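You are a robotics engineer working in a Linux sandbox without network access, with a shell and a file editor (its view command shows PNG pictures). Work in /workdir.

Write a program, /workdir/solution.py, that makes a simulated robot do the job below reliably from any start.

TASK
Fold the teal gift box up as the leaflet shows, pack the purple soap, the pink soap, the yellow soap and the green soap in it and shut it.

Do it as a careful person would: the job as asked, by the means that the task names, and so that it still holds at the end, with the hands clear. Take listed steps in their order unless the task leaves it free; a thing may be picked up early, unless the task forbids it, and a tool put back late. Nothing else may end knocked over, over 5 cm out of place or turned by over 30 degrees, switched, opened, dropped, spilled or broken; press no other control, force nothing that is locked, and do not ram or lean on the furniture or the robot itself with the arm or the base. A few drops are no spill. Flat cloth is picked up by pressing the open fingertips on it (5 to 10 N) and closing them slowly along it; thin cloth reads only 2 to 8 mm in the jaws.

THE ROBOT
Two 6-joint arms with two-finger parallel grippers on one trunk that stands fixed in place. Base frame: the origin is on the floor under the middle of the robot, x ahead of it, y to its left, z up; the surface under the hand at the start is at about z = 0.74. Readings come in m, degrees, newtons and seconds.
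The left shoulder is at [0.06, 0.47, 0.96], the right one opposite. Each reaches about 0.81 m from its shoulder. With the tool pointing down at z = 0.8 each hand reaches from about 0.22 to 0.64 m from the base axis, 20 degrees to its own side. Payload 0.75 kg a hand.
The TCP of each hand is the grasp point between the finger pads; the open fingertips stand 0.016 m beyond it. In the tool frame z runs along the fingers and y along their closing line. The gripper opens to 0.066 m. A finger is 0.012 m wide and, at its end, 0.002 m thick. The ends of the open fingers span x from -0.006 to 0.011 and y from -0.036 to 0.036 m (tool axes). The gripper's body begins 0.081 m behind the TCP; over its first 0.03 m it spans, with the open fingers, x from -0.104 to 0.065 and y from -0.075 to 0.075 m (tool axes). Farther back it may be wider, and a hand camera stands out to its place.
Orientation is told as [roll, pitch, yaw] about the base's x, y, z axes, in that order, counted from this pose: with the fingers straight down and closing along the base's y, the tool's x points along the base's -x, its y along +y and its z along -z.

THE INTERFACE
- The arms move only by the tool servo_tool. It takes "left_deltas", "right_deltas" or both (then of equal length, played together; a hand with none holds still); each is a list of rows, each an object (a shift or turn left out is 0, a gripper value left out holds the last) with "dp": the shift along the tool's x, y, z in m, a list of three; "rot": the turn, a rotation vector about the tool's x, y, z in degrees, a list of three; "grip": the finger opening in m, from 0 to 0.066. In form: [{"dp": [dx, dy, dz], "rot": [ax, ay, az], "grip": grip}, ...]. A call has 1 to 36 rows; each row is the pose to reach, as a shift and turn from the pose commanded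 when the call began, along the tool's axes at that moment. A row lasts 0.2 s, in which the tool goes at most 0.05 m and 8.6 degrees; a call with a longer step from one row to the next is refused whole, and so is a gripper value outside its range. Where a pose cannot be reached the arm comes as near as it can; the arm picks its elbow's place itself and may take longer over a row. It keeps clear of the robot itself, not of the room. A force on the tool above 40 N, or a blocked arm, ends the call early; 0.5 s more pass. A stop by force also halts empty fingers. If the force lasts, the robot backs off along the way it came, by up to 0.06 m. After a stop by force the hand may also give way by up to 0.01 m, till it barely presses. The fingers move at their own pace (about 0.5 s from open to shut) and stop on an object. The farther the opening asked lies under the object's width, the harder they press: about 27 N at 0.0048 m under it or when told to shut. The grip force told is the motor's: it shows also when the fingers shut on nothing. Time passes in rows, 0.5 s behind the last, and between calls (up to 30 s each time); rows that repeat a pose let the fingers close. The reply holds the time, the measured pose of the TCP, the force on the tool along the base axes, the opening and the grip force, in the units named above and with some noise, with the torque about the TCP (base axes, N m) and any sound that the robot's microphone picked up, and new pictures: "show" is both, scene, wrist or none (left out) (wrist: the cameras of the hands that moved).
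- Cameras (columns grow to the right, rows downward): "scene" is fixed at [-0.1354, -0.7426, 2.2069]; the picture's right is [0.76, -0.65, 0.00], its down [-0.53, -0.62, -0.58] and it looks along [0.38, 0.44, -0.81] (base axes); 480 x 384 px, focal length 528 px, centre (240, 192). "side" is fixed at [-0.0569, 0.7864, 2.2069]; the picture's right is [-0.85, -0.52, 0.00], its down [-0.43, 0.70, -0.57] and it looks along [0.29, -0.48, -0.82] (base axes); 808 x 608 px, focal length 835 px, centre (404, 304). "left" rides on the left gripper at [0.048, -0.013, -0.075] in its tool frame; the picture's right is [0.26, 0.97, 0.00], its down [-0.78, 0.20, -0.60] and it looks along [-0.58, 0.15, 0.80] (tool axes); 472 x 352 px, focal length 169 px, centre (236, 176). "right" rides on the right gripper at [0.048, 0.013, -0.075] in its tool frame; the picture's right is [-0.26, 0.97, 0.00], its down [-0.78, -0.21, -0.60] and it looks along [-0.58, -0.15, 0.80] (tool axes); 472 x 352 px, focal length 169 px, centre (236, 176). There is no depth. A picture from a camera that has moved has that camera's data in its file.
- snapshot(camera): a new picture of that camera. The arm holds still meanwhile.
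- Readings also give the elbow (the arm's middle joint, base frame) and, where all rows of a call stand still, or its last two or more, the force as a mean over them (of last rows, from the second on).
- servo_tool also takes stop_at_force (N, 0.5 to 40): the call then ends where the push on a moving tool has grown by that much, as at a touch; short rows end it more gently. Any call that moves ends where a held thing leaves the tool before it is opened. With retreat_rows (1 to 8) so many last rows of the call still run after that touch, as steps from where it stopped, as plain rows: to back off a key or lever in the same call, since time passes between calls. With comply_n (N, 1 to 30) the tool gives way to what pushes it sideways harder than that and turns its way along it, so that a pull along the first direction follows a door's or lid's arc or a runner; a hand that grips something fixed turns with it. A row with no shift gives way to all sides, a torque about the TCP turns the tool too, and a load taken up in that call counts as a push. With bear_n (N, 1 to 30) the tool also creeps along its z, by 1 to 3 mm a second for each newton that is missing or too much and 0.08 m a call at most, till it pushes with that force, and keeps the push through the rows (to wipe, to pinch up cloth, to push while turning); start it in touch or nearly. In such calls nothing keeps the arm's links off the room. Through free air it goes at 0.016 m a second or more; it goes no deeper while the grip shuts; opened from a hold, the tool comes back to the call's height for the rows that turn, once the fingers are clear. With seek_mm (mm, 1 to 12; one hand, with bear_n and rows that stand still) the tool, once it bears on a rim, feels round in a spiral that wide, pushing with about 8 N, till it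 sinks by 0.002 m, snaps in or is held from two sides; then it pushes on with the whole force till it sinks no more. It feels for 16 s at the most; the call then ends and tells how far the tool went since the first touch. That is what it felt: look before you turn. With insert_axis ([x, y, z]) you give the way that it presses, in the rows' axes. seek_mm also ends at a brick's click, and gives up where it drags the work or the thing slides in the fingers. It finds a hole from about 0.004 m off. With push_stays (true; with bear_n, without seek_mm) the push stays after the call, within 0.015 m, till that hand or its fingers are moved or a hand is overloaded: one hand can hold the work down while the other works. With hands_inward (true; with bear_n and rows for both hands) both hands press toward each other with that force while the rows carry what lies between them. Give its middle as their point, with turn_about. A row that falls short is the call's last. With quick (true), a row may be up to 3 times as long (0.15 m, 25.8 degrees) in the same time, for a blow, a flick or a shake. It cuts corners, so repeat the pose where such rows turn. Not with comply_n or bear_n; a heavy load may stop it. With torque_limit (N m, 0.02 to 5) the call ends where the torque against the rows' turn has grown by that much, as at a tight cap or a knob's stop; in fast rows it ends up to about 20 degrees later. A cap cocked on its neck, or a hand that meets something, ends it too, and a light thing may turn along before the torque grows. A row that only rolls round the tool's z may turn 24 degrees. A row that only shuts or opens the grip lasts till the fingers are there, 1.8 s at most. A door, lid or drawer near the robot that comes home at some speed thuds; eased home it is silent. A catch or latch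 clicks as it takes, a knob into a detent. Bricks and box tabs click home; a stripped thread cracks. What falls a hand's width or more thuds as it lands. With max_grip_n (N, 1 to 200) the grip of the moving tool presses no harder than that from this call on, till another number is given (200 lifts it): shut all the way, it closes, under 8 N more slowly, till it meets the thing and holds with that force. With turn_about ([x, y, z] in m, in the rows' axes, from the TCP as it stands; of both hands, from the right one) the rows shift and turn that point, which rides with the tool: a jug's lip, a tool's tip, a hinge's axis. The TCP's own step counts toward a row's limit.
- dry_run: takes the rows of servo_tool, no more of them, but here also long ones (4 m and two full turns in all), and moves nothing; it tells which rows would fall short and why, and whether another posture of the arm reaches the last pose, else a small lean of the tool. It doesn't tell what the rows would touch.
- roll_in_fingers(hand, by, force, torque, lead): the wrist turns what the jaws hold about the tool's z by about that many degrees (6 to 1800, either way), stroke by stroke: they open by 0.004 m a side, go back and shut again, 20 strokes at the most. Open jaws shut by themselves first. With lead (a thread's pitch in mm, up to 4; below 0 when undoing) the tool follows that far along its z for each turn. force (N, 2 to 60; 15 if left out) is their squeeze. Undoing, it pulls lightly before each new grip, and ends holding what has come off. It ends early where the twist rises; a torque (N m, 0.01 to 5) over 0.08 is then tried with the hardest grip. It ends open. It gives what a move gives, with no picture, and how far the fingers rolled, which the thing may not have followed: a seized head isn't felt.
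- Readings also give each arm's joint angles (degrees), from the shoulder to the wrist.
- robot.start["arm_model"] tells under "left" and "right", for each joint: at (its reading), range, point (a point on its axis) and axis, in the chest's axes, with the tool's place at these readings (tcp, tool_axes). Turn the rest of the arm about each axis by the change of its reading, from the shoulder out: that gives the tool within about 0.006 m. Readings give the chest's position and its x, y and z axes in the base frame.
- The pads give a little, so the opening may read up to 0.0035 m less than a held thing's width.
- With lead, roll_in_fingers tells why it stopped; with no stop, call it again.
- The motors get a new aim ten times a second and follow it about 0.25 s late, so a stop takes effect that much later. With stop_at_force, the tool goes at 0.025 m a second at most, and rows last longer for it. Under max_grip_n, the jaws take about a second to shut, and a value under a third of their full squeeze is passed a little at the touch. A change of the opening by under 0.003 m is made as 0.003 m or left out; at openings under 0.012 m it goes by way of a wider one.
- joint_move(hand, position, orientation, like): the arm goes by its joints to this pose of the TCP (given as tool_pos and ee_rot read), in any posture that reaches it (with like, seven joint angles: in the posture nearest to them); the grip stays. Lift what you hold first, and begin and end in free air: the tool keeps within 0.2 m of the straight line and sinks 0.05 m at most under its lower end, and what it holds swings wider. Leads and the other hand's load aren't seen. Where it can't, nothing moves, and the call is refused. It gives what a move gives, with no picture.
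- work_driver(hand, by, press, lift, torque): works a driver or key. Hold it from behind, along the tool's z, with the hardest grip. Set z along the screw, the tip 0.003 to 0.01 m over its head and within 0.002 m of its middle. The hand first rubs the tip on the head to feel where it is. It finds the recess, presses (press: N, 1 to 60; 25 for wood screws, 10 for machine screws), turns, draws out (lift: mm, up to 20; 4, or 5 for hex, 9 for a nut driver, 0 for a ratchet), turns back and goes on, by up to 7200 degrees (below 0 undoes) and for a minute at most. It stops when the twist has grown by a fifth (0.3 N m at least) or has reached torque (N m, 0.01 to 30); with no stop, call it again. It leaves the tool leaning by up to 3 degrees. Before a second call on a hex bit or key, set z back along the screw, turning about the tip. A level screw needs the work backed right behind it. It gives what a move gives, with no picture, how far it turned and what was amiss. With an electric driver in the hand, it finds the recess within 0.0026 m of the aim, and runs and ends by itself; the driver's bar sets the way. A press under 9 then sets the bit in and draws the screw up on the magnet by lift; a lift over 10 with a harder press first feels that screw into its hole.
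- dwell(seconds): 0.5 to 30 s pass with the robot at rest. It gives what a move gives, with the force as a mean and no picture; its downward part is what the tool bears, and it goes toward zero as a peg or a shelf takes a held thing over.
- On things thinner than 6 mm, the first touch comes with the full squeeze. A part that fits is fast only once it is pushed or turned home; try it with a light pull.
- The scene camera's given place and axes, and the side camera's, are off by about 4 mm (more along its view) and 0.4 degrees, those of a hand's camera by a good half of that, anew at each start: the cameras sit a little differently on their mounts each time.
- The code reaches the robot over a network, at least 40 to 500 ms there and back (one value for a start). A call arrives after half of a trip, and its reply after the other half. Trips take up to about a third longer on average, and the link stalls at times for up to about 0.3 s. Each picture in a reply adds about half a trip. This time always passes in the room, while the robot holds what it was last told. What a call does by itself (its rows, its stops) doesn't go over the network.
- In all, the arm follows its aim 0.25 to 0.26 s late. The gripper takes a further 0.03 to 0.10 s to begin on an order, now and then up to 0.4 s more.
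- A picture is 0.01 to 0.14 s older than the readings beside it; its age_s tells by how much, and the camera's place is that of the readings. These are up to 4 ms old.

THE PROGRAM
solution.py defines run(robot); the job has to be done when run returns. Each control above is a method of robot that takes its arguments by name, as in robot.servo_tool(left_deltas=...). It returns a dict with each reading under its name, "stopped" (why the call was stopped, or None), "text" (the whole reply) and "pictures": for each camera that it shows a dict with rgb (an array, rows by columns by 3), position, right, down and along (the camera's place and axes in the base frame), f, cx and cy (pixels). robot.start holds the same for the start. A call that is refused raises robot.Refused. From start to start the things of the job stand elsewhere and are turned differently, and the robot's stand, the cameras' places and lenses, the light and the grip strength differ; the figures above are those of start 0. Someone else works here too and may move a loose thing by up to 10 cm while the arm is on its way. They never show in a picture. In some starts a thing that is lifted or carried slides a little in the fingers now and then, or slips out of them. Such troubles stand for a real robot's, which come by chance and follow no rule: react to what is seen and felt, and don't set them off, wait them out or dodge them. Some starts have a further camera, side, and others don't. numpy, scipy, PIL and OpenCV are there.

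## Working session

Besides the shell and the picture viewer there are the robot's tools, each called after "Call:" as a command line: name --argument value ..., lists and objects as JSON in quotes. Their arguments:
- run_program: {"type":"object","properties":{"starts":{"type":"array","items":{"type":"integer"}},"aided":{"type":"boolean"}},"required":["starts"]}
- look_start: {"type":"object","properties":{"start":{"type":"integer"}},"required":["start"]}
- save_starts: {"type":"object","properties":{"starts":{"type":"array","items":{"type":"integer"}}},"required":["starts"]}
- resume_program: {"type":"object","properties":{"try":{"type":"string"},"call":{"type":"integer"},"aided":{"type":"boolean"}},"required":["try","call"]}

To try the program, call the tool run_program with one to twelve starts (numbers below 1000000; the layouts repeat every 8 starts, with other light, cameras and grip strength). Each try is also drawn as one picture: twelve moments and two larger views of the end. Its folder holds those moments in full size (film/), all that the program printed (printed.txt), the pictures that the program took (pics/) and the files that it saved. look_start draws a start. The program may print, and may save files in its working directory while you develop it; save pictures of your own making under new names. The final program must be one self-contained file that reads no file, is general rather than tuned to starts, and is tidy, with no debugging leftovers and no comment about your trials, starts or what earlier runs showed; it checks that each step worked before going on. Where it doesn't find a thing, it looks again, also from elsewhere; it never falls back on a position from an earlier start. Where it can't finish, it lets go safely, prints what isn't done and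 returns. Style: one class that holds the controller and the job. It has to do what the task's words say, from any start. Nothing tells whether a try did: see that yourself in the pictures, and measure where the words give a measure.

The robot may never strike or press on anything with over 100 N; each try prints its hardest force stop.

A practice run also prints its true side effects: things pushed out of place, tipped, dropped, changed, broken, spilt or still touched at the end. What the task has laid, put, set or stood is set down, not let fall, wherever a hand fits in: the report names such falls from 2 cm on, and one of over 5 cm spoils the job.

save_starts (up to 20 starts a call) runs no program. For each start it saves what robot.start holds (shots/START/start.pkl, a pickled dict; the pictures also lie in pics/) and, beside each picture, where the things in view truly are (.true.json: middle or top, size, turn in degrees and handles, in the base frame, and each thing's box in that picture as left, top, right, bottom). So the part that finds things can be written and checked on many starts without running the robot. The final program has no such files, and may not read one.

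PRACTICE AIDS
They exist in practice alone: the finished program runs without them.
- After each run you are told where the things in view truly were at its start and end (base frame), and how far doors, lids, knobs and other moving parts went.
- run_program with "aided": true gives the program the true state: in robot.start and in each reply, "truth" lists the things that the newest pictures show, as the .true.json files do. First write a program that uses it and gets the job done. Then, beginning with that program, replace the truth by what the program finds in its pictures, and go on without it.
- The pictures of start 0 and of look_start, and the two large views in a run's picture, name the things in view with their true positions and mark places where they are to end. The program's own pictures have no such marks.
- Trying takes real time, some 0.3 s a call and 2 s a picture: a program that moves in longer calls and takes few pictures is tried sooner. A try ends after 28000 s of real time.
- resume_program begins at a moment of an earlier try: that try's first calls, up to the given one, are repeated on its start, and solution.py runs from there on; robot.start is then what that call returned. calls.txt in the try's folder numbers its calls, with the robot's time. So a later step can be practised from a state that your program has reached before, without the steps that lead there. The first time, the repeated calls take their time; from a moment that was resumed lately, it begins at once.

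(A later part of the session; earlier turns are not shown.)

Call:
run_program --starts '[87,88,89,90,91,92,93,94,95,96,97,98]'

```text
start 87: the program ran to its end; ended at 1013 s after 490 calls; force stops 0; side effects: none; picture: runs/140_start87/film.png
truly, at the start (base frame, m): teal gift box middle [0.402, -0.002, 0.741], turned -84.0 degrees; purple soap middle [0.443, 0.202, 0.749], turned -75.0 degrees; teal gift box inside top [0.404, -0.002, 0.743], turned -84.0 degrees; pink soap middle [0.613, 0.293, 0.749], turned -123.0 degrees; yellow soap middle [0.379, -0.273, 0.749], turned -95.0 degrees; green soap middle [0.563, -0.223, 0.749], turned -65.0 degrees; teal gift box right front ear middle [0.335, -0.142, 0.741], turned to 0.0 degrees (shut 90.0, open 0.0); teal gift box left side middle [0.388, 0.13, 0.741], turned to 0.0 degrees (shut 90.0, open 0.0); teal gift box right side middle [0.416, -0.133, 0.741], turned to 0.0 degrees (shut 90.0, open 0.0); teal gift box left front ear middle [0.307, 0.121, 0.741], turned to 0.0 degrees (shut 90.0, open 0.0); teal gift box front wall middle [0.323, -0.01, 0.741], turned to -0.0 degrees (shut 90.0, open 0.0); teal gift box left back ear middle [0.467, 0.138, 0.741], turned to 0.0 degrees (shut 90.0, open 0.0); teal gift box wall top middle [0.299, -0.013, 0.741], turned to -0.0 degrees (shut 90.0, open 0.0); teal gift box inner wall middle [0.276, -0.015, 0.741], turned to -0.0 degrees (shut 90.0, open 0.0); teal gift box right back ear middle [0.495, -0.125, 0.741], turned to 0.0 degrees (shut 90.0, open 0.0); teal gift box left lid wing middle [0.545, 0.136, 0.741], turned to 0.0 degrees (shut 90.0, open 0.0)
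truly, at the end (base frame, m): teal gift box middle [0.374, 0.053, 0.741], turned -177.0 degrees; purple soap middle [0.397, 0.05, 0.752], turned -175.0 degrees; teal gift box inside top [0.374, 0.051, 0.743], turned -177.0 degrees; yellow soap middle [0.354, 0.045, 0.752], turned 179.0 degrees; green soap middle [0.3, 0.044, 0.752], turned -178.0 degrees; teal gift box wall top middle [0.371, 0.109, 0.783], turned to 83.2 degrees (shut 90.0, open 0.0); teal gift box front wall middle [0.371, 0.112, 0.762], turned to 89.3 degrees (shut 90.0, open 0.0); teal gift box inner wall middle [0.371, 0.105, 0.763], turned to 95.7 degrees (shut 90.0, open 0.0); teal gift box lid flap middle [0.372, 0.101, 0.765], turned to 85.8 degrees (shut 90.0, open 0.0); teal gift box left front ear middle [0.457, 0.113, 0.762], turned to 89.5 degrees (shut 90.0, open 0.0); teal gift box lid middle [0.374, 0.046, 0.782], turned to 93.6 degrees (shut 90.0, open 0.0); teal gift box right front ear middle [0.285, 0.104, 0.762], turned to 89.5 degrees (shut 90.0, open 0.0); teal gift box left lid wing middle [0.48, 0.053, 0.767], turned to 94.4 degrees (shut 90.0, open 0.0); teal gift box left side middle [0.486, 0.059, 0.762], turned to 89.7 degrees (shut 90.0, open 0.0); teal gift box back wall middle [0.377, -0.007, 0.762], turned to 87.0 degrees (shut 90.0, open 0.0); teal gift box right lid wing middle [0.27, 0.043, 0.767], turned to 98.3 degrees (shut 90.0, open 0.0)
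truly, parts that move: teal gift box right front ear turns from 90 (shut) to 0 (open) degrees: 0 at the start, -0.1 to 139.6 on the way, 89.5 at the end; teal gift box left side turns from 90 (shut) to 0 (open) degrees: 0 at the start, -0.1 to 131.8 on the way, 89.7 at the end; teal gift box right side turns from 90 (shut) to 0 (open) degrees: 0 at the start, -0.1 to 130.5 on the way, 88.6 at the end; teal gift box left front ear turns from 90 (shut) to 0 (open) degrees: 0 at the start, 0 to 142.9 on the way, 89.5 at the end; teal gift box front wall turns from 90 (shut) to 0 (open) degrees: -0 at the start, -1.1 to 92.5 on the way, 89.3 at the end; teal gift box left back ear turns from 90 (shut) to 0 (open) degrees: 0 at the start, -0.1 to 144 on the way, 93.4 at the end; teal gift box wall top turns from 90 (shut) to 0 (open) degrees: -0 at the start, -3.5 to 94.1 on the way, 83.2 at the end; teal gift box inner wall turns from 90 (shut) to 0 (open) degrees: -0 at the start, -6.2 to 121.6 on the way, 95.7 at the end
The box is folded, packed and shut.

start 88: the program ran to its end; ended at 1073 s after 505 calls; force stops 0; side effects: none; picture: runs/140_start88/film.png
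truly, at the start (base frame, m): teal gift box middle [0.388, -0.002, 0.741], turned -101.0 degrees; purple soap middle [0.404, 0.27, 0.749], turned -46.0 degrees; teal gift box inside top [0.389, -0.002, 0.743], turned -101.0 degrees; pink soap middle [0.604, 0.185, 0.749], turned -60.0 degrees; yellow soap middle [0.395, -0.284, 0.749], turned -68.0 degrees; green soap middle [0.506, -0.23, 0.749], turned -107.0 degrees; teal gift box right side middle [0.363, -0.131, 0.741], turned to 0.0 degrees (shut 90.0, open 0.0); teal gift box right front ear middle [0.283, -0.116, 0.741], turned to 0.0 degrees (shut 90.0, open 0.0); teal gift box left front ear middle [0.333, 0.143, 0.741], turned to 0.0 degrees (shut 90.0, open 0.0); teal gift box right back ear middle [0.441, -0.146, 0.741], turned to 0.0 degrees (shut 90.0, open 0.0); teal gift box front wall middle [0.309, 0.013, 0.741], turned to -0.0 degrees (shut 90.0, open 0.0); teal gift box left side middle [0.413, 0.128, 0.741], turned to 0.0 degrees (shut 90.0, open 0.0); teal gift box wall top middle [0.286, 0.018, 0.741], turned to -0.0 degrees (shut 90.0, open 0.0); teal gift box inner wall middle [0.263, 0.022, 0.741], turned to -0.0 degrees (shut 90.0, open 0.0); teal gift box back wall middle [0.466, -0.017, 0.741], turned to -0.0 degrees (shut 90.0, open 0.0); teal gift box right lid wing middle [0.519, -0.151, 0.741], turned to 0.0 degrees (shut 90.0, open 0.0)
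truly, at the end (base frame, m): teal gift box middle [0.371, 0.041, 0.741], turned -177.0 degrees; teal gift box inside top [0.371, 0.04, 0.743], turned -177.0 degrees; pink soap middle [0.444, 0.042, 0.752], turned -176.0 degrees; yellow soap middle [0.345, 0.036, 0.752], turned -177.0 degrees; green soap middle [0.295, 0.032, 0.752], turned -176.0 degrees; teal gift box wall top middle [0.368, 0.097, 0.783], turned to 82.4 degrees (shut 90.0, open 0.0); teal gift box front wall middle [0.368, 0.101, 0.762], turned to 89.3 degrees (shut 90.0, open 0.0); teal gift box inner wall middle [0.368, 0.094, 0.763], turned to 96.5 degrees (shut 90.0, open 0.0); teal gift box lid flap middle [0.368, 0.089, 0.764], turned to 85.3 degrees (shut 90.0, open 0.0); teal gift box left front ear middle [0.454, 0.102, 0.762], turned to 89.5 degrees (shut 90.0, open 0.0); teal gift box lid middle [0.371, 0.034, 0.781], turned to 94.1 degrees (shut 90.0, open 0.0); teal gift box right front ear middle [0.282, 0.093, 0.762], turned to 89.5 degrees (shut 90.0, open 0.0); teal gift box left lid wing middle [0.476, 0.042, 0.767], turned to 95.8 degrees (shut 90.0, open 0.0); teal gift box back wall middle [0.374, -0.019, 0.762], turned to 87.0 degrees (shut 90.0, open 0.0); teal gift box left side middle [0.482, 0.047, 0.762], turned to 89.5 degrees (shut 90.0, open 0.0); teal gift box right lid wing middle [0.266, 0.031, 0.767], turned to 96.5 degrees (shut 90.0, open 0.0)
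truly, parts that move: teal gift box right side turns from 90 (shut) to 0 (open) degrees: 0 at the start, -0.1 to 133.7 on the way, 88.6 at the end; teal gift box right front ear turns from 90 (shut) to 0 (open) degrees: 0 at the start, 0 to 143.8 on the way, 89.5 at the end; teal gift box left front ear turns from 90 (shut) to 0 (open) degrees: 0 at the start, 0 to 142.1 on the way, 89.5 at the end; teal gift box right back ear turns from 90 (shut) to 0 (open) degrees: 0 at the start, -0.3 to 143.9 on the way, 91.3 at the end; teal gift box front wall turns from 90 (shut) to 0 (open) degrees: -0 at the start, -0 to 92.2 on the way, 89.3 at the end; teal gift box left side turns from 90 (shut) to 0 (open) degrees: 0 at the start, -0.1 to 134 on the way, 89.5 at the end; teal gift box wall top turns from 90 (shut) to 0 (open) degrees: -0 at the start, -3.3 to 93.8 on the way, 82.4 at the end; teal gift box inner wall turns from 90 (shut) to 0 (open) degrees: -0 at the start, -6.7 to 121.6 on the way, 96.5 at the end
pack soap: the left hand holds 0.0 mm
The box is folded, packed and shut.

start 89: the program ran to its end; ended at 1050 s after 509 calls; force stops 0; side effects: none; picture: runs/140_start89/film.png
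truly, at the start (base frame, m): teal gift box middle [0.38, 0.002, 0.741], turned -94.0 degrees; purple soap middle [0.305, 0.281, 0.749], turned -85.0 degrees; teal gift box inside top [0.382, 0.002, 0.743], turned -94.0 degrees; pink soap middle [0.574, 0.206, 0.749], turned -94.0 degrees; yellow soap middle [0.306, -0.218, 0.749], turned -99.0 degrees; green soap middle [0.549, -0.213, 0.749], turned -49.0 degrees; teal gift box left front ear middle [0.309, 0.139, 0.741], turned to 0.0 degrees (shut 90.0, open 0.0); teal gift box left side middle [0.39, 0.133, 0.741], turned to 0.0 degrees (shut 90.0, open 0.0); teal gift box right side middle [0.371, -0.13, 0.741], turned to 0.0 degrees (shut 90.0, open 0.0); teal gift box right front ear middle [0.29, -0.124, 0.741], turned to 0.0 degrees (shut 90.0, open 0.0); teal gift box front wall middle [0.301, 0.007, 0.741], turned to -0.0 degrees (shut 90.0, open 0.0); teal gift box left back ear middle [0.469, 0.127, 0.741], turned to 0.0 degrees (shut 90.0, open 0.0); teal gift box wall top middle [0.277, 0.009, 0.741], turned to -0.0 degrees (shut 90.0, open 0.0); teal gift box right back ear middle [0.45, -0.136, 0.741], turned to 0.0 degrees (shut 90.0, open 0.0); teal gift box inner wall middle [0.254, 0.011, 0.741], turned to -0.0 degrees (shut 90.0, open 0.0); teal gift box back wall middle [0.46, -0.004, 0.741], turned to -0.0 degrees (shut 90.0, open 0.0)
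truly, at the end (base frame, m): teal gift box middle [0.371, 0.046, 0.741], turned -178.0 degrees; purple soap middle [0.394, 0.04, 0.752], turned -179.0 degrees; pink soap middle [0.446, 0.041, 0.752], turned -178.0 degrees; yellow soap middle [0.348, 0.039, 0.752], turned -179.0 degrees; green soap middle [0.299, 0.039, 0.752], turned -178.0 degrees; teal gift box wall top middle [0.369, 0.102, 0.783], turned to 82.6 degrees (shut 90.0, open 0.0); teal gift box front wall middle [0.369, 0.106, 0.762], turned to 89.3 degrees (shut 90.0, open 0.0); teal gift box lid flap middle [0.37, 0.094, 0.766], turned to 86.2 degrees (shut 90.0, open 0.0); teal gift box inner wall middle [0.369, 0.098, 0.763], turned to 96.3 degrees (shut 90.0, open 0.0); teal gift box left front ear middle [0.455, 0.105, 0.762], turned to 89.5 degrees (shut 90.0, open 0.0); teal gift box lid middle [0.372, 0.039, 0.782], turned to 93.1 degrees (shut 90.0, open 0.0); teal gift box right front ear middle [0.283, 0.099, 0.762], turned to 89.5 degrees (shut 90.0, open 0.0); teal gift box left side middle [0.483, 0.051, 0.762], turned to 89.4 degrees (shut 90.0, open 0.0); teal gift box back wall middle [0.374, -0.014, 0.762], turned to 86.9 degrees (shut 90.0, open 0.0); teal gift box right lid wing middle [0.266, 0.038, 0.768], turned to 97.3 degrees (shut 90.0, open 0.0); teal gift box right side middle [0.26, 0.042, 0.762], turned to 89.4 degrees (shut 90.0, open 0.0)
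truly, parts that move: teal gift box left front ear turns from 90 (shut) to 0 (open) degrees: 0 at the start, 0 to 142.8 on the way, 89.5 at the end; teal gift box left side turns from 90 (shut) to 0 (open) degrees: 0 at the start, 0 to 126.8 on the way, 89.4 at the end; teal gift box right side turns from 90 (shut) to 0 (open) degrees: 0 at the start, 0 to 131.4 on the way, 89.4 at the end; teal gift box right front ear turns from 90 (shut) to 0 (open) degrees: 0 at the start, 0 to 139.6 on the way, 89.5 at the end; teal gift box front wall turns from 90 (shut) to 0 (open) degrees: -0 at the start, -0 to 93.1 on the way, 89.3 at the end; teal gift box left back ear turns from 90 (shut) to 0 (open) degrees: 0 at the start, -0.3 to 144.4 on the way, 91.5 at the end; teal gift box wall top turns from 90 (shut) to 0 (open) degrees: -0 at the start, -0.5 to 95 on the way, 82.6 at the end; teal gift box right back ear turns from 90 (shut) to 0 (open) degrees: 0 at the start, -0.5 to 143.6 on the way, 91.5 at the end
park soap: the right hand holds 0.0 mm
The box is folded, packed and shut.

start 90: the program ran to its end; ended at 1215 s after 482 calls; force stops 0; side effects: none; picture: runs/140_start90/film.png
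truly, at the start (base frame, m): teal gift box middle [0.395, 0.04, 0.741], turned -89.0 degrees; purple soap middle [0.426, 0.257, 0.749], turned -124.0 degrees; teal gift box inside top [0.397, 0.04, 0.743], turned -89.0 degrees; pink soap middle [0.587, 0.273, 0.749], turned -65.0 degrees; yellow soap middle [0.304, -0.189, 0.749], turned -130.0 degrees; green soap middle [0.476, -0.22, 0.749], turned -68.0 degrees; teal gift box left side middle [0.392, 0.172, 0.741], turned to 0.0 degrees (shut 90.0, open 0.0); teal gift box left front ear middle [0.311, 0.17, 0.741], turned to 0.0 degrees (shut 90.0, open 0.0); teal gift box left back ear middle [0.471, 0.173, 0.741], turned to 0.0 degrees (shut 90.0, open 0.0); teal gift box front wall middle [0.316, 0.038, 0.741], turned to -0.0 degrees (shut 90.0, open 0.0); teal gift box back wall middle [0.475, 0.041, 0.741], turned to -0.0 degrees (shut 90.0, open 0.0); teal gift box wall top middle [0.292, 0.037, 0.741], turned to -0.0 degrees (shut 90.0, open 0.0); teal gift box right front ear middle [0.317, -0.094, 0.741], turned to 0.0 degrees (shut 90.0, open 0.0); teal gift box left lid wing middle [0.549, 0.165, 0.741], turned to 0.0 degrees (shut 90.0, open 0.0); teal gift box right side middle [0.399, -0.093, 0.741], turned to 0.0 degrees (shut 90.0, open 0.0); teal gift box inner wall middle [0.268, 0.037, 0.741], turned to -0.0 degrees (shut 90.0, open 0.0)
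truly, at the end (base frame, m): teal gift box middle [0.372, 0.05, 0.741], turned -177.0 degrees; purple soap middle [0.398, 0.048, 0.752], turned -177.0 degrees; teal gift box inside top [0.372, 0.048, 0.743], turned -177.0 degrees; pink soap middle [0.446, 0.047, 0.752], turned -177.0 degrees; green soap middle [0.3, 0.047, 0.752], turned -178.0 degrees; teal gift box wall top middle [0.369, 0.106, 0.783], turned to 82.3 degrees (shut 90.0, open 0.0); teal gift box front wall middle [0.369, 0.109, 0.762], turned to 89.3 degrees (shut 90.0, open 0.0); teal gift box inner wall middle [0.369, 0.102, 0.763], turned to 96.6 degrees (shut 90.0, open 0.0); teal gift box lid flap middle [0.37, 0.097, 0.761], turned to 83.9 degrees (shut 90.0, open 0.0); teal gift box left front ear middle [0.455, 0.11, 0.762], turned to 89.5 degrees (shut 90.0, open 0.0); teal gift box lid middle [0.372, 0.043, 0.78], turned to 95.5 degrees (shut 90.0, open 0.0); teal gift box left lid wing middle [0.477, 0.05, 0.765], turned to 97.1 degrees (shut 90.0, open 0.0); teal gift box left side middle [0.483, 0.055, 0.762], turned to 89.8 degrees (shut 90.0, open 0.0); teal gift box back wall middle [0.375, -0.01, 0.762], turned to 87.1 degrees (shut 90.0, open 0.0); teal gift box right side middle [0.26, 0.044, 0.762], turned to 89.8 degrees (shut 90.0, open 0.0); teal gift box left back ear middle [0.463, -0.002, 0.762], turned to 89.3 degrees (shut 90.0, open 0.0)
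truly, parts that move: teal gift box left side turns from 90 (shut) to 0 (open) degrees: 0 at the start, -0.1 to 130.7 on the way, 89.8 at the end; teal gift box left front ear turns from 90 (shut) to 0 (open) degrees: 0 at the start, 0 to 140.5 on the way, 89.5 at the end; teal gift box left back ear turns from 90 (shut) to 0 (open) degrees: 0 at the start, 0 to 144.9 on the way, 89.3 at the end; teal gift box front wall turns from 90 (shut) to 0 (open) degrees: -0 at the start, -0 to 92.4 on the way, 89.3 at the end; teal gift box back wall turns from 90 (shut) to 0 (open) degrees: -0 at the start, -2.3 to 90.7 on the way, 87.1 at the end; teal gift box wall top turns from 90 (shut) to 0 (open) degrees: -0 at the start, -3.4 to 94 on the way, 82.3 at the end; teal gift box right front ear turns from 90 (shut) to 0 (open) degrees: 0 at the start, -1.9 to 143.2 on the way, 89.5 at the end; teal gift box left lid wing turns from 90 (shut) to 0 (open) degrees: 0 at the start, 0 to 163.1 on the way, 97.1 at the end
The box is folded, packed and shut.

start 91: the program ran to its end; ended at 1148 s after 530 calls; force stops 0; side effects: none; picture: runs/140_start91/film.png
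truly, at the start (base frame, m): teal gift box middle [0.385, -0.019, 0.741], turned -95.0 degrees; purple soap middle [0.331, 0.287, 0.749], turned -66.0 degrees; teal gift box inside top [0.387, -0.019, 0.743], turned -95.0 degrees; pink soap middle [0.508, 0.283, 0.749], turned -134.0 degrees; yellow soap middle [0.298, -0.246, 0.749], turned -104.0 degrees; green soap middle [0.415, -0.236, 0.749], turned -58.0 degrees; teal gift box left front ear middle [0.316, 0.12, 0.741], turned to 0.0 degrees (shut 90.0, open 0.0); teal gift box left side middle [0.397, 0.113, 0.741], turned to 0.0 degrees (shut 90.0, open 0.0); teal gift box front wall middle [0.305, -0.011, 0.741], turned to -0.0 degrees (shut 90.0, open 0.0); teal gift box left back ear middle [0.476, 0.105, 0.741], turned to 0.0 degrees (shut 90.0, open 0.0); teal gift box wall top middle [0.282, -0.009, 0.741], turned to -0.0 degrees (shut 90.0, open 0.0); teal gift box inner wall middle [0.258, -0.007, 0.741], turned to -0.0 degrees (shut 90.0, open 0.0); teal gift box right front ear middle [0.292, -0.143, 0.741], turned to 0.0 degrees (shut 90.0, open 0.0); teal gift box right side middle [0.373, -0.15, 0.741], turned to 0.0 degrees (shut 90.0, open 0.0); teal gift box back wall middle [0.464, -0.026, 0.741], turned to -0.0 degrees (shut 90.0, open 0.0); teal gift box right back ear middle [0.451, -0.157, 0.741], turned to 0.0 degrees (shut 90.0, open 0.0)
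truly, at the end (base frame, m): teal gift box middle [0.372, 0.039, 0.741], turned -178.0 degrees; purple soap middle [0.396, 0.039, 0.752], turned -178.0 degrees; teal gift box inside top [0.372, 0.037, 0.743], turned -178.0 degrees; pink soap middle [0.445, 0.036, 0.752], turned -177.0 degrees; yellow soap middle [0.351, 0.042, 0.752], turned -179.0 degrees; green soap middle [0.3, 0.035, 0.752], turned -180.0 degrees; teal gift box wall top middle [0.37, 0.095, 0.783], turned to 83.1 degrees (shut 90.0, open 0.0); teal gift box front wall middle [0.37, 0.098, 0.762], turned to 89.3 degrees (shut 90.0, open 0.0); teal gift box inner wall middle [0.371, 0.091, 0.763], turned to 95.8 degrees (shut 90.0, open 0.0); teal gift box lid flap middle [0.371, 0.087, 0.766], turned to 86.0 degrees (shut 90.0, open 0.0); teal gift box left front ear middle [0.456, 0.097, 0.762], turned to 89.5 degrees (shut 90.0, open 0.0); teal gift box lid middle [0.372, 0.032, 0.782], turned to 93.3 degrees (shut 90.0, open 0.0); teal gift box right front ear middle [0.284, 0.092, 0.762], turned to 89.5 degrees (shut 90.0, open 0.0); teal gift box left lid wing middle [0.478, 0.037, 0.767], turned to 93.6 degrees (shut 90.0, open 0.0); teal gift box back wall middle [0.374, -0.021, 0.762], turned to 86.9 degrees (shut 90.0, open 0.0); teal gift box left side middle [0.484, 0.042, 0.762], turned to 89.6 degrees (shut 90.0, open 0.0)
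truly, parts that move: teal gift box left front ear turns from 90 (shut) to 0 (open) degrees: 0 at the start, 0 to 139.8 on the way, 89.5 at the end; teal gift box left side turns from 90 (shut) to 0 (open) degrees: 0 at the start, 0 to 131.9 on the way, 89.6 at the end; teal gift box front wall turns from 90 (shut) to 0 (open) degrees: -0 at the start, -0 to 92.4 on the way, 89.3 at the end; teal gift box left back ear turns from 90 (shut) to 0 (open) degrees: 0 at the start, -0.2 to 145.2 on the way, 89.3 at the end; teal gift box wall top turns from 90 (shut) to 0 (open) degrees: -0 at the start, -3 to 94 on the way, 83.1 at the end; teal gift box inner wall turns from 90 (shut) to 0 (open) degrees: -0 at the start, -5.6 to 122.3 on the way, 95.8 at the end; teal gift box right front ear turns from 90 (shut) to 0 (open) degrees: 0 at the start, 0 to 144 on the way, 89.5 at the end; teal gift box right side turns from 90 (shut) to 0 (open) degrees: 0 at the start, 0 to 129.3 on the way, 88.6 at the end
pack soap: the left hand holds 0.0 mm
The box is folded, packed and shut.

start 92: the program ran to its end; ended at 1081 s after 476 calls; force stops 0; side effects: none; picture: runs/140_start92/film.png
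truly, at the start (base frame, m): teal gift box middle [0.387, 0.028, 0.741], turned -59.0 degrees; purple soap middle [0.434, 0.323, 0.749], turned -83.0 degrees; teal gift box inside top [0.388, 0.029, 0.743], turned -59.0 degrees; pink soap middle [0.551, 0.316, 0.749], turned -103.0 degrees; yellow soap middle [0.508, -0.168, 0.749], turned -112.0 degrees; green soap middle [0.603, -0.264, 0.749], turned -54.0 degrees; teal gift box left back ear middle [0.385, 0.182, 0.741], turned to 0.0 degrees (shut 90.0, open 0.0); teal gift box left lid wing middle [0.457, 0.214, 0.741], turned to 0.0 degrees (shut 90.0, open 0.0); teal gift box left side middle [0.318, 0.141, 0.741], turned to 0.0 degrees (shut 90.0, open 0.0); teal gift box back wall middle [0.455, 0.07, 0.741], turned to -0.0 degrees (shut 90.0, open 0.0); teal gift box left front ear middle [0.249, 0.098, 0.741], turned to -0.0 degrees (shut 90.0, open 0.0); teal gift box lid middle [0.518, 0.109, 0.741], turned to -0.0 degrees (shut 90.0, open 0.0); teal gift box inner wall middle [0.278, -0.038, 0.741], turned to -0.0 degrees (shut 90.0, open 0.0); teal gift box lid flap middle [0.578, 0.145, 0.741], turned to 0.0 degrees (shut 90.0, open 0.0); teal gift box wall top middle [0.298, -0.026, 0.741], turned to -0.0 degrees (shut 90.0, open 0.0); teal gift box front wall middle [0.319, -0.014, 0.741], turned to -0.0 degrees (shut 90.0, open 0.0)
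truly, at the end (base frame, m): teal gift box middle [0.37, 0.05, 0.741], turned -177.0 degrees; purple soap middle [0.393, 0.045, 0.752], turned -178.0 degrees; teal gift box inside top [0.37, 0.048, 0.743], turned -177.0 degrees; pink soap middle [0.443, 0.051, 0.752], turned -177.0 degrees; yellow soap middle [0.347, 0.043, 0.752], turned -177.0 degrees; teal gift box wall top middle [0.367, 0.106, 0.783], turned to 80.6 degrees (shut 90.0, open 0.0); teal gift box front wall middle [0.366, 0.109, 0.762], turned to 89.3 degrees (shut 90.0, open 0.0); teal gift box inner wall middle [0.367, 0.102, 0.764], turned to 98.2 degrees (shut 90.0, open 0.0); teal gift box lid flap middle [0.367, 0.098, 0.761], turned to 84.1 degrees (shut 90.0, open 0.0); teal gift box left front ear middle [0.452, 0.111, 0.762], turned to 89.5 degrees (shut 90.0, open 0.0); teal gift box lid middle [0.37, 0.043, 0.78], turned to 95.4 degrees (shut 90.0, open 0.0); teal gift box right front ear middle [0.281, 0.101, 0.762], turned to 89.5 degrees (shut 90.0, open 0.0); teal gift box left lid wing middle [0.475, 0.051, 0.765], turned to 98.8 degrees (shut 90.0, open 0.0); teal gift box back wall middle [0.373, -0.01, 0.762], turned to 87.2 degrees (shut 90.0, open 0.0); teal gift box left side middle [0.481, 0.056, 0.762], turned to 89.6 degrees (shut 90.0, open 0.0); teal gift box right side middle [0.258, 0.044, 0.762], turned to 89.6 degrees (shut 90.0, open 0.0)
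truly, parts that move: teal gift box left back ear turns from 90 (shut) to 0 (open) degrees: 0 at the start, 0 to 144.5 on the way, 89.9 at the end; teal gift box left lid wing turns from 90 (shut) to 0 (open) degrees: 0 at the start, 0 to 166.5 on the way, 98.8 at the end; teal gift box left side turns from 90 (shut) to 0 (open) degrees: 0 at the start, -0.1 to 128.9 on the way, 89.6 at the end; teal gift box back wall turns from 90 (shut) to 0 (open) degrees: -0 at the start, -0.2 to 90.7 on the way, 87.2 at the end; teal gift box left front ear turns from 90 (shut) to 0 (open) degrees: -0 at the start, -0 to 143.6 on the way, 89.5 at the end; teal gift box lid turns from 90 (shut) to 0 (open) degrees: -0 at the start, -0.8 to 95.4 on the way, 95.4 at the end; teal gift box inner wall turns from 90 (shut) to 0 (open) degrees: -0 at the start, -0 to 123.6 on the way, 98.2 at the end; teal gift box lid flap turns from 90 (shut) to 0 (open) degrees: 0 at the start, 0 to 122.5 on the way, 84.1 at the end
The box is folded, packed and shut.

start 93: the program ran to its end; ended at 1254 s after 502 calls; force stops 0; side effects: none; picture: runs/140_start93/film.png
truly, at the start (base frame, m): teal gift box middle [0.403, 0.03, 0.741], turned -87.0 degrees; purple soap middle [0.4, 0.305, 0.749], turned -98.0 degrees; teal gift box inside top [0.404, 0.03, 0.743], turned -87.0 degrees; pink soap middle [0.583, 0.272, 0.749], turned -66.0 degrees; yellow soap middle [0.308, -0.215, 0.749], turned -73.0 degrees; green soap middle [0.587, -0.198, 0.749], turned -85.0 degrees; teal gift box left side middle [0.395, 0.162, 0.741], turned to 0.0 degrees (shut 90.0, open 0.0); teal gift box left front ear middle [0.314, 0.157, 0.741], turned to 0.0 degrees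 (shut 90.0, open 0.0); teal gift box right front ear middle [0.329, -0.107, 0.741], turned to 0.0 degrees (shut 90.0, open 0.0); teal gift box right side middle [0.41, -0.102, 0.741], turned to 0.0 degrees (shut 90.0, open 0.0); teal gift box left back ear middle [0.474, 0.166, 0.741], turned to 0.0 degrees (shut 90.0, open 0.0); teal gift box right back ear middle [0.489, -0.097, 0.741], turned to 0.0 degrees (shut 90.0, open 0.0); teal gift box front wall middle [0.323, 0.025, 0.741], turned to -0.0 degrees (shut 90.0, open 0.0); teal gift box wall top middle [0.299, 0.024, 0.741], turned to -0.0 degrees (shut 90.0, open 0.0); teal gift box inner wall middle [0.276, 0.023, 0.741], turned to -0.0 degrees (shut 90.0, open 0.0); teal gift box left lid wing middle [0.552, 0.16, 0.741], turned to 0.0 degrees (shut 90.0, open 0.0)
truly, at the end (base frame, m): teal gift box middle [0.366, 0.054, 0.741], turned -177.0 degrees; purple soap middle [0.391, 0.049, 0.752], turned -177.0 degrees; teal gift box inside top [0.366, 0.052, 0.743], turned -177.0 degrees; pink soap middle [0.44, 0.049, 0.752], turned -177.0 degrees; teal gift box wall top middle [0.363, 0.11, 0.783], turned to 82.3 degrees (shut 90.0, open 0.0); teal gift box front wall middle [0.363, 0.113, 0.762], turned to 89.3 degrees (shut 90.0, open 0.0); teal gift box lid flap middle [0.364, 0.101, 0.766], turned to 86.1 degrees (shut 90.0, open 0.0); teal gift box inner wall middle [0.363, 0.106, 0.763], turned to 96.6 degrees (shut 90.0, open 0.0); teal gift box left front ear middle [0.449, 0.114, 0.762], turned to 89.5 degrees (shut 90.0, open 0.0); teal gift box lid middle [0.366, 0.047, 0.782], turned to 93.3 degrees (shut 90.0, open 0.0); teal gift box right front ear middle [0.277, 0.105, 0.762], turned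 to 89.5 degrees (shut 90.0, open 0.0); teal gift box left lid wing middle [0.471, 0.054, 0.767], turned to 97.6 degrees (shut 90.0, open 0.0); teal gift box left side middle [0.477, 0.059, 0.762], turned to 89.4 degrees (shut 90.0, open 0.0); teal gift box back wall middle [0.369, -0.006, 0.762], turned to 86.9 degrees (shut 90.0, open 0.0); teal gift box right lid wing middle [0.261, 0.044, 0.767], turned to 94.9 degrees (shut 90.0, open 0.0); teal gift box right side middle [0.254, 0.048, 0.762], turned to 89.5 degrees (shut 90.0, open 0.0)
truly, parts that move: teal gift box left side turns from 90 (shut) to 0 (open) degrees: 0 at the start, 0 to 132.2 on the way, 89.4 at the end; teal gift box left front ear turns from 90 (shut) to 0 (open) degrees: 0 at the start, 0 to 139.7 on the way, 89.5 at the end; teal gift box right front ear turns from 90 (shut) to 0 (open) degrees: 0 at the start, 0 to 144.3 on the way, 89.5 at the end; teal gift box right side turns from 90 (shut) to 0 (open) degrees: 0 at the start, 0 to 132.3 on the way, 89.5 at the end; teal gift box left back ear turns from 90 (shut) to 0 (open) degrees: 0 at the start, 0 to 144.8 on the way, 91 at the end; teal gift box right back ear turns from 90 (shut) to 0 (open) degrees: 0 at the start, -0.1 to 145.7 on the way, 91.3 at the end; teal gift box front wall turns from 90 (shut) to 0 (open) degrees: -0 at the start, -0 to 92.3 on the way, 89.3 at the end; teal gift box wall top turns from 90 (shut) to 0 (open) degrees: -0 at the start, -2.6 to 94.1 on the way, 82.3 at the end
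pack soap: the left hand holds 0.0 mm
The box is folded, packed and shut.

start 94: the program ran to its end; ended at 1015 s after 478 calls; force stops 0; side effects: none; picture: runs/140_start94/film.png
truly, at the start (base frame, m): teal gift box middle [0.401, 0.014, 0.741], turned -93.0 degrees; purple soap middle [0.382, 0.235, 0.749], turned -72.0 degrees; teal gift box inside top [0.403, 0.014, 0.743], turned -93.0 degrees; pink soap middle [0.556, 0.276, 0.749], turned -66.0 degrees; yellow soap middle [0.467, -0.233, 0.749], turned -88.0 degrees; green soap middle [0.616, -0.274, 0.749], turned -95.0 degrees; teal gift box left front ear middle [0.327, 0.15, 0.741], turned to 0.0 degrees (shut 90.0, open 0.0); teal gift box left side middle [0.409, 0.146, 0.741], turned to 0.0 degrees (shut 90.0, open 0.0); teal gift box front wall middle [0.322, 0.018, 0.741], turned to -0.0 degrees (shut 90.0, open 0.0); teal gift box wall top middle [0.298, 0.019, 0.741], turned to -0.0 degrees (shut 90.0, open 0.0); teal gift box inner wall middle [0.274, 0.021, 0.741], turned to -0.0 degrees (shut 90.0, open 0.0); teal gift box left back ear middle [0.487, 0.141, 0.741], turned to 0.0 degrees (shut 90.0, open 0.0); teal gift box right front ear middle [0.313, -0.114, 0.741], turned to 0.0 degrees (shut 90.0, open 0.0); teal gift box right side middle [0.394, -0.118, 0.741], turned to 0.0 degrees (shut 90.0, open 0.0); teal gift box back wall middle [0.481, 0.009, 0.741], turned to -0.0 degrees (shut 90.0, open 0.0); teal gift box right back ear middle [0.473, -0.122, 0.741], turned to 0.0 degrees (shut 90.0, open 0.0)
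truly, at the end (base frame, m): teal gift box middle [0.368, 0.045, 0.741], turned -177.0 degrees; purple soap middle [0.393, 0.043, 0.752], turned -177.0 degrees; teal gift box inside top [0.368, 0.043, 0.743], turned -177.0 degrees; pink soap middle [0.443, 0.039, 0.752], turned -175.0 degrees; yellow soap middle [0.345, 0.037, 0.752], turned -178.0 degrees; green soap middle [0.295, 0.042, 0.752], turned -179.0 degrees; teal gift box wall top middle [0.365, 0.1, 0.783], turned to 82.7 degrees (shut 90.0, open 0.0); teal gift box front wall middle [0.365, 0.104, 0.762], turned to 89.3 degrees (shut 90.0, open 0.0); teal gift box inner wall middle [0.366, 0.097, 0.763], turned to 96.2 degrees (shut 90.0, open 0.0); teal gift box lid flap middle [0.366, 0.092, 0.761], turned to 83.7 degrees (shut 90.0, open 0.0); teal gift box lid middle [0.369, 0.037, 0.78], turned to 95.7 degrees (shut 90.0, open 0.0); teal gift box right front ear middle [0.28, 0.096, 0.762], turned to 89.5 degrees (shut 90.0, open 0.0); teal gift box back wall middle [0.372, -0.016, 0.762], turned to 87.1 degrees (shut 90.0, open 0.0); teal gift box left lid wing middle [0.474, 0.045, 0.765], turned to 95.5 degrees (shut 90.0, open 0.0); teal gift box left side middle [0.48, 0.05, 0.762], turned to 89.8 degrees (shut 90.0, open 0.0); teal gift box left back ear middle [0.459, -0.007, 0.762], turned to 89.3 degrees (shut 90.0, open 0.0)
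truly, parts that move: teal gift box left front ear turns from 90 (shut) to 0 (open) degrees: 0 at the start, 0 to 143.6 on the way, 89.5 at the end; teal gift box left side turns from 90 (shut) to 0 (open) degrees: 0 at the start, -0.1 to 130.3 on the way, 89.8 at the end; teal gift box front wall turns from 90 (shut) to 0 (open) degrees: -0 at the start, -0 to 92.3 on the way, 89.3 at the end; teal gift box wall top turns from 90 (shut) to 0 (open) degrees: -0 at the start, -2.4 to 94.5 on the way, 82.7 at the end; teal gift box inner wall turns from 90 (shut) to 0 (open) degrees: -0 at the start, -5.2 to 123.4 on the way, 96.2 at the end; teal gift box left back ear turns from 90 (shut) to 0 (open) degrees: 0 at the start, 0 to 143.9 on the way, 89.3 at the end; teal gift box right front ear turns from 90 (shut) to 0 (open) degrees: 0 at the start, 0 to 144.1 on the way, 89.5 at the end; teal gift box right side turns from 90 (shut) to 0 (open) degrees: 0 at the start, 0 to 133.8 on the way, 88.6 at the end
The box is folded, packed and shut.

start 95: the program ran to its end; ended at 1026 s after 483 calls; force stops 0; side effects: none; picture: runs/140_start95/film.png
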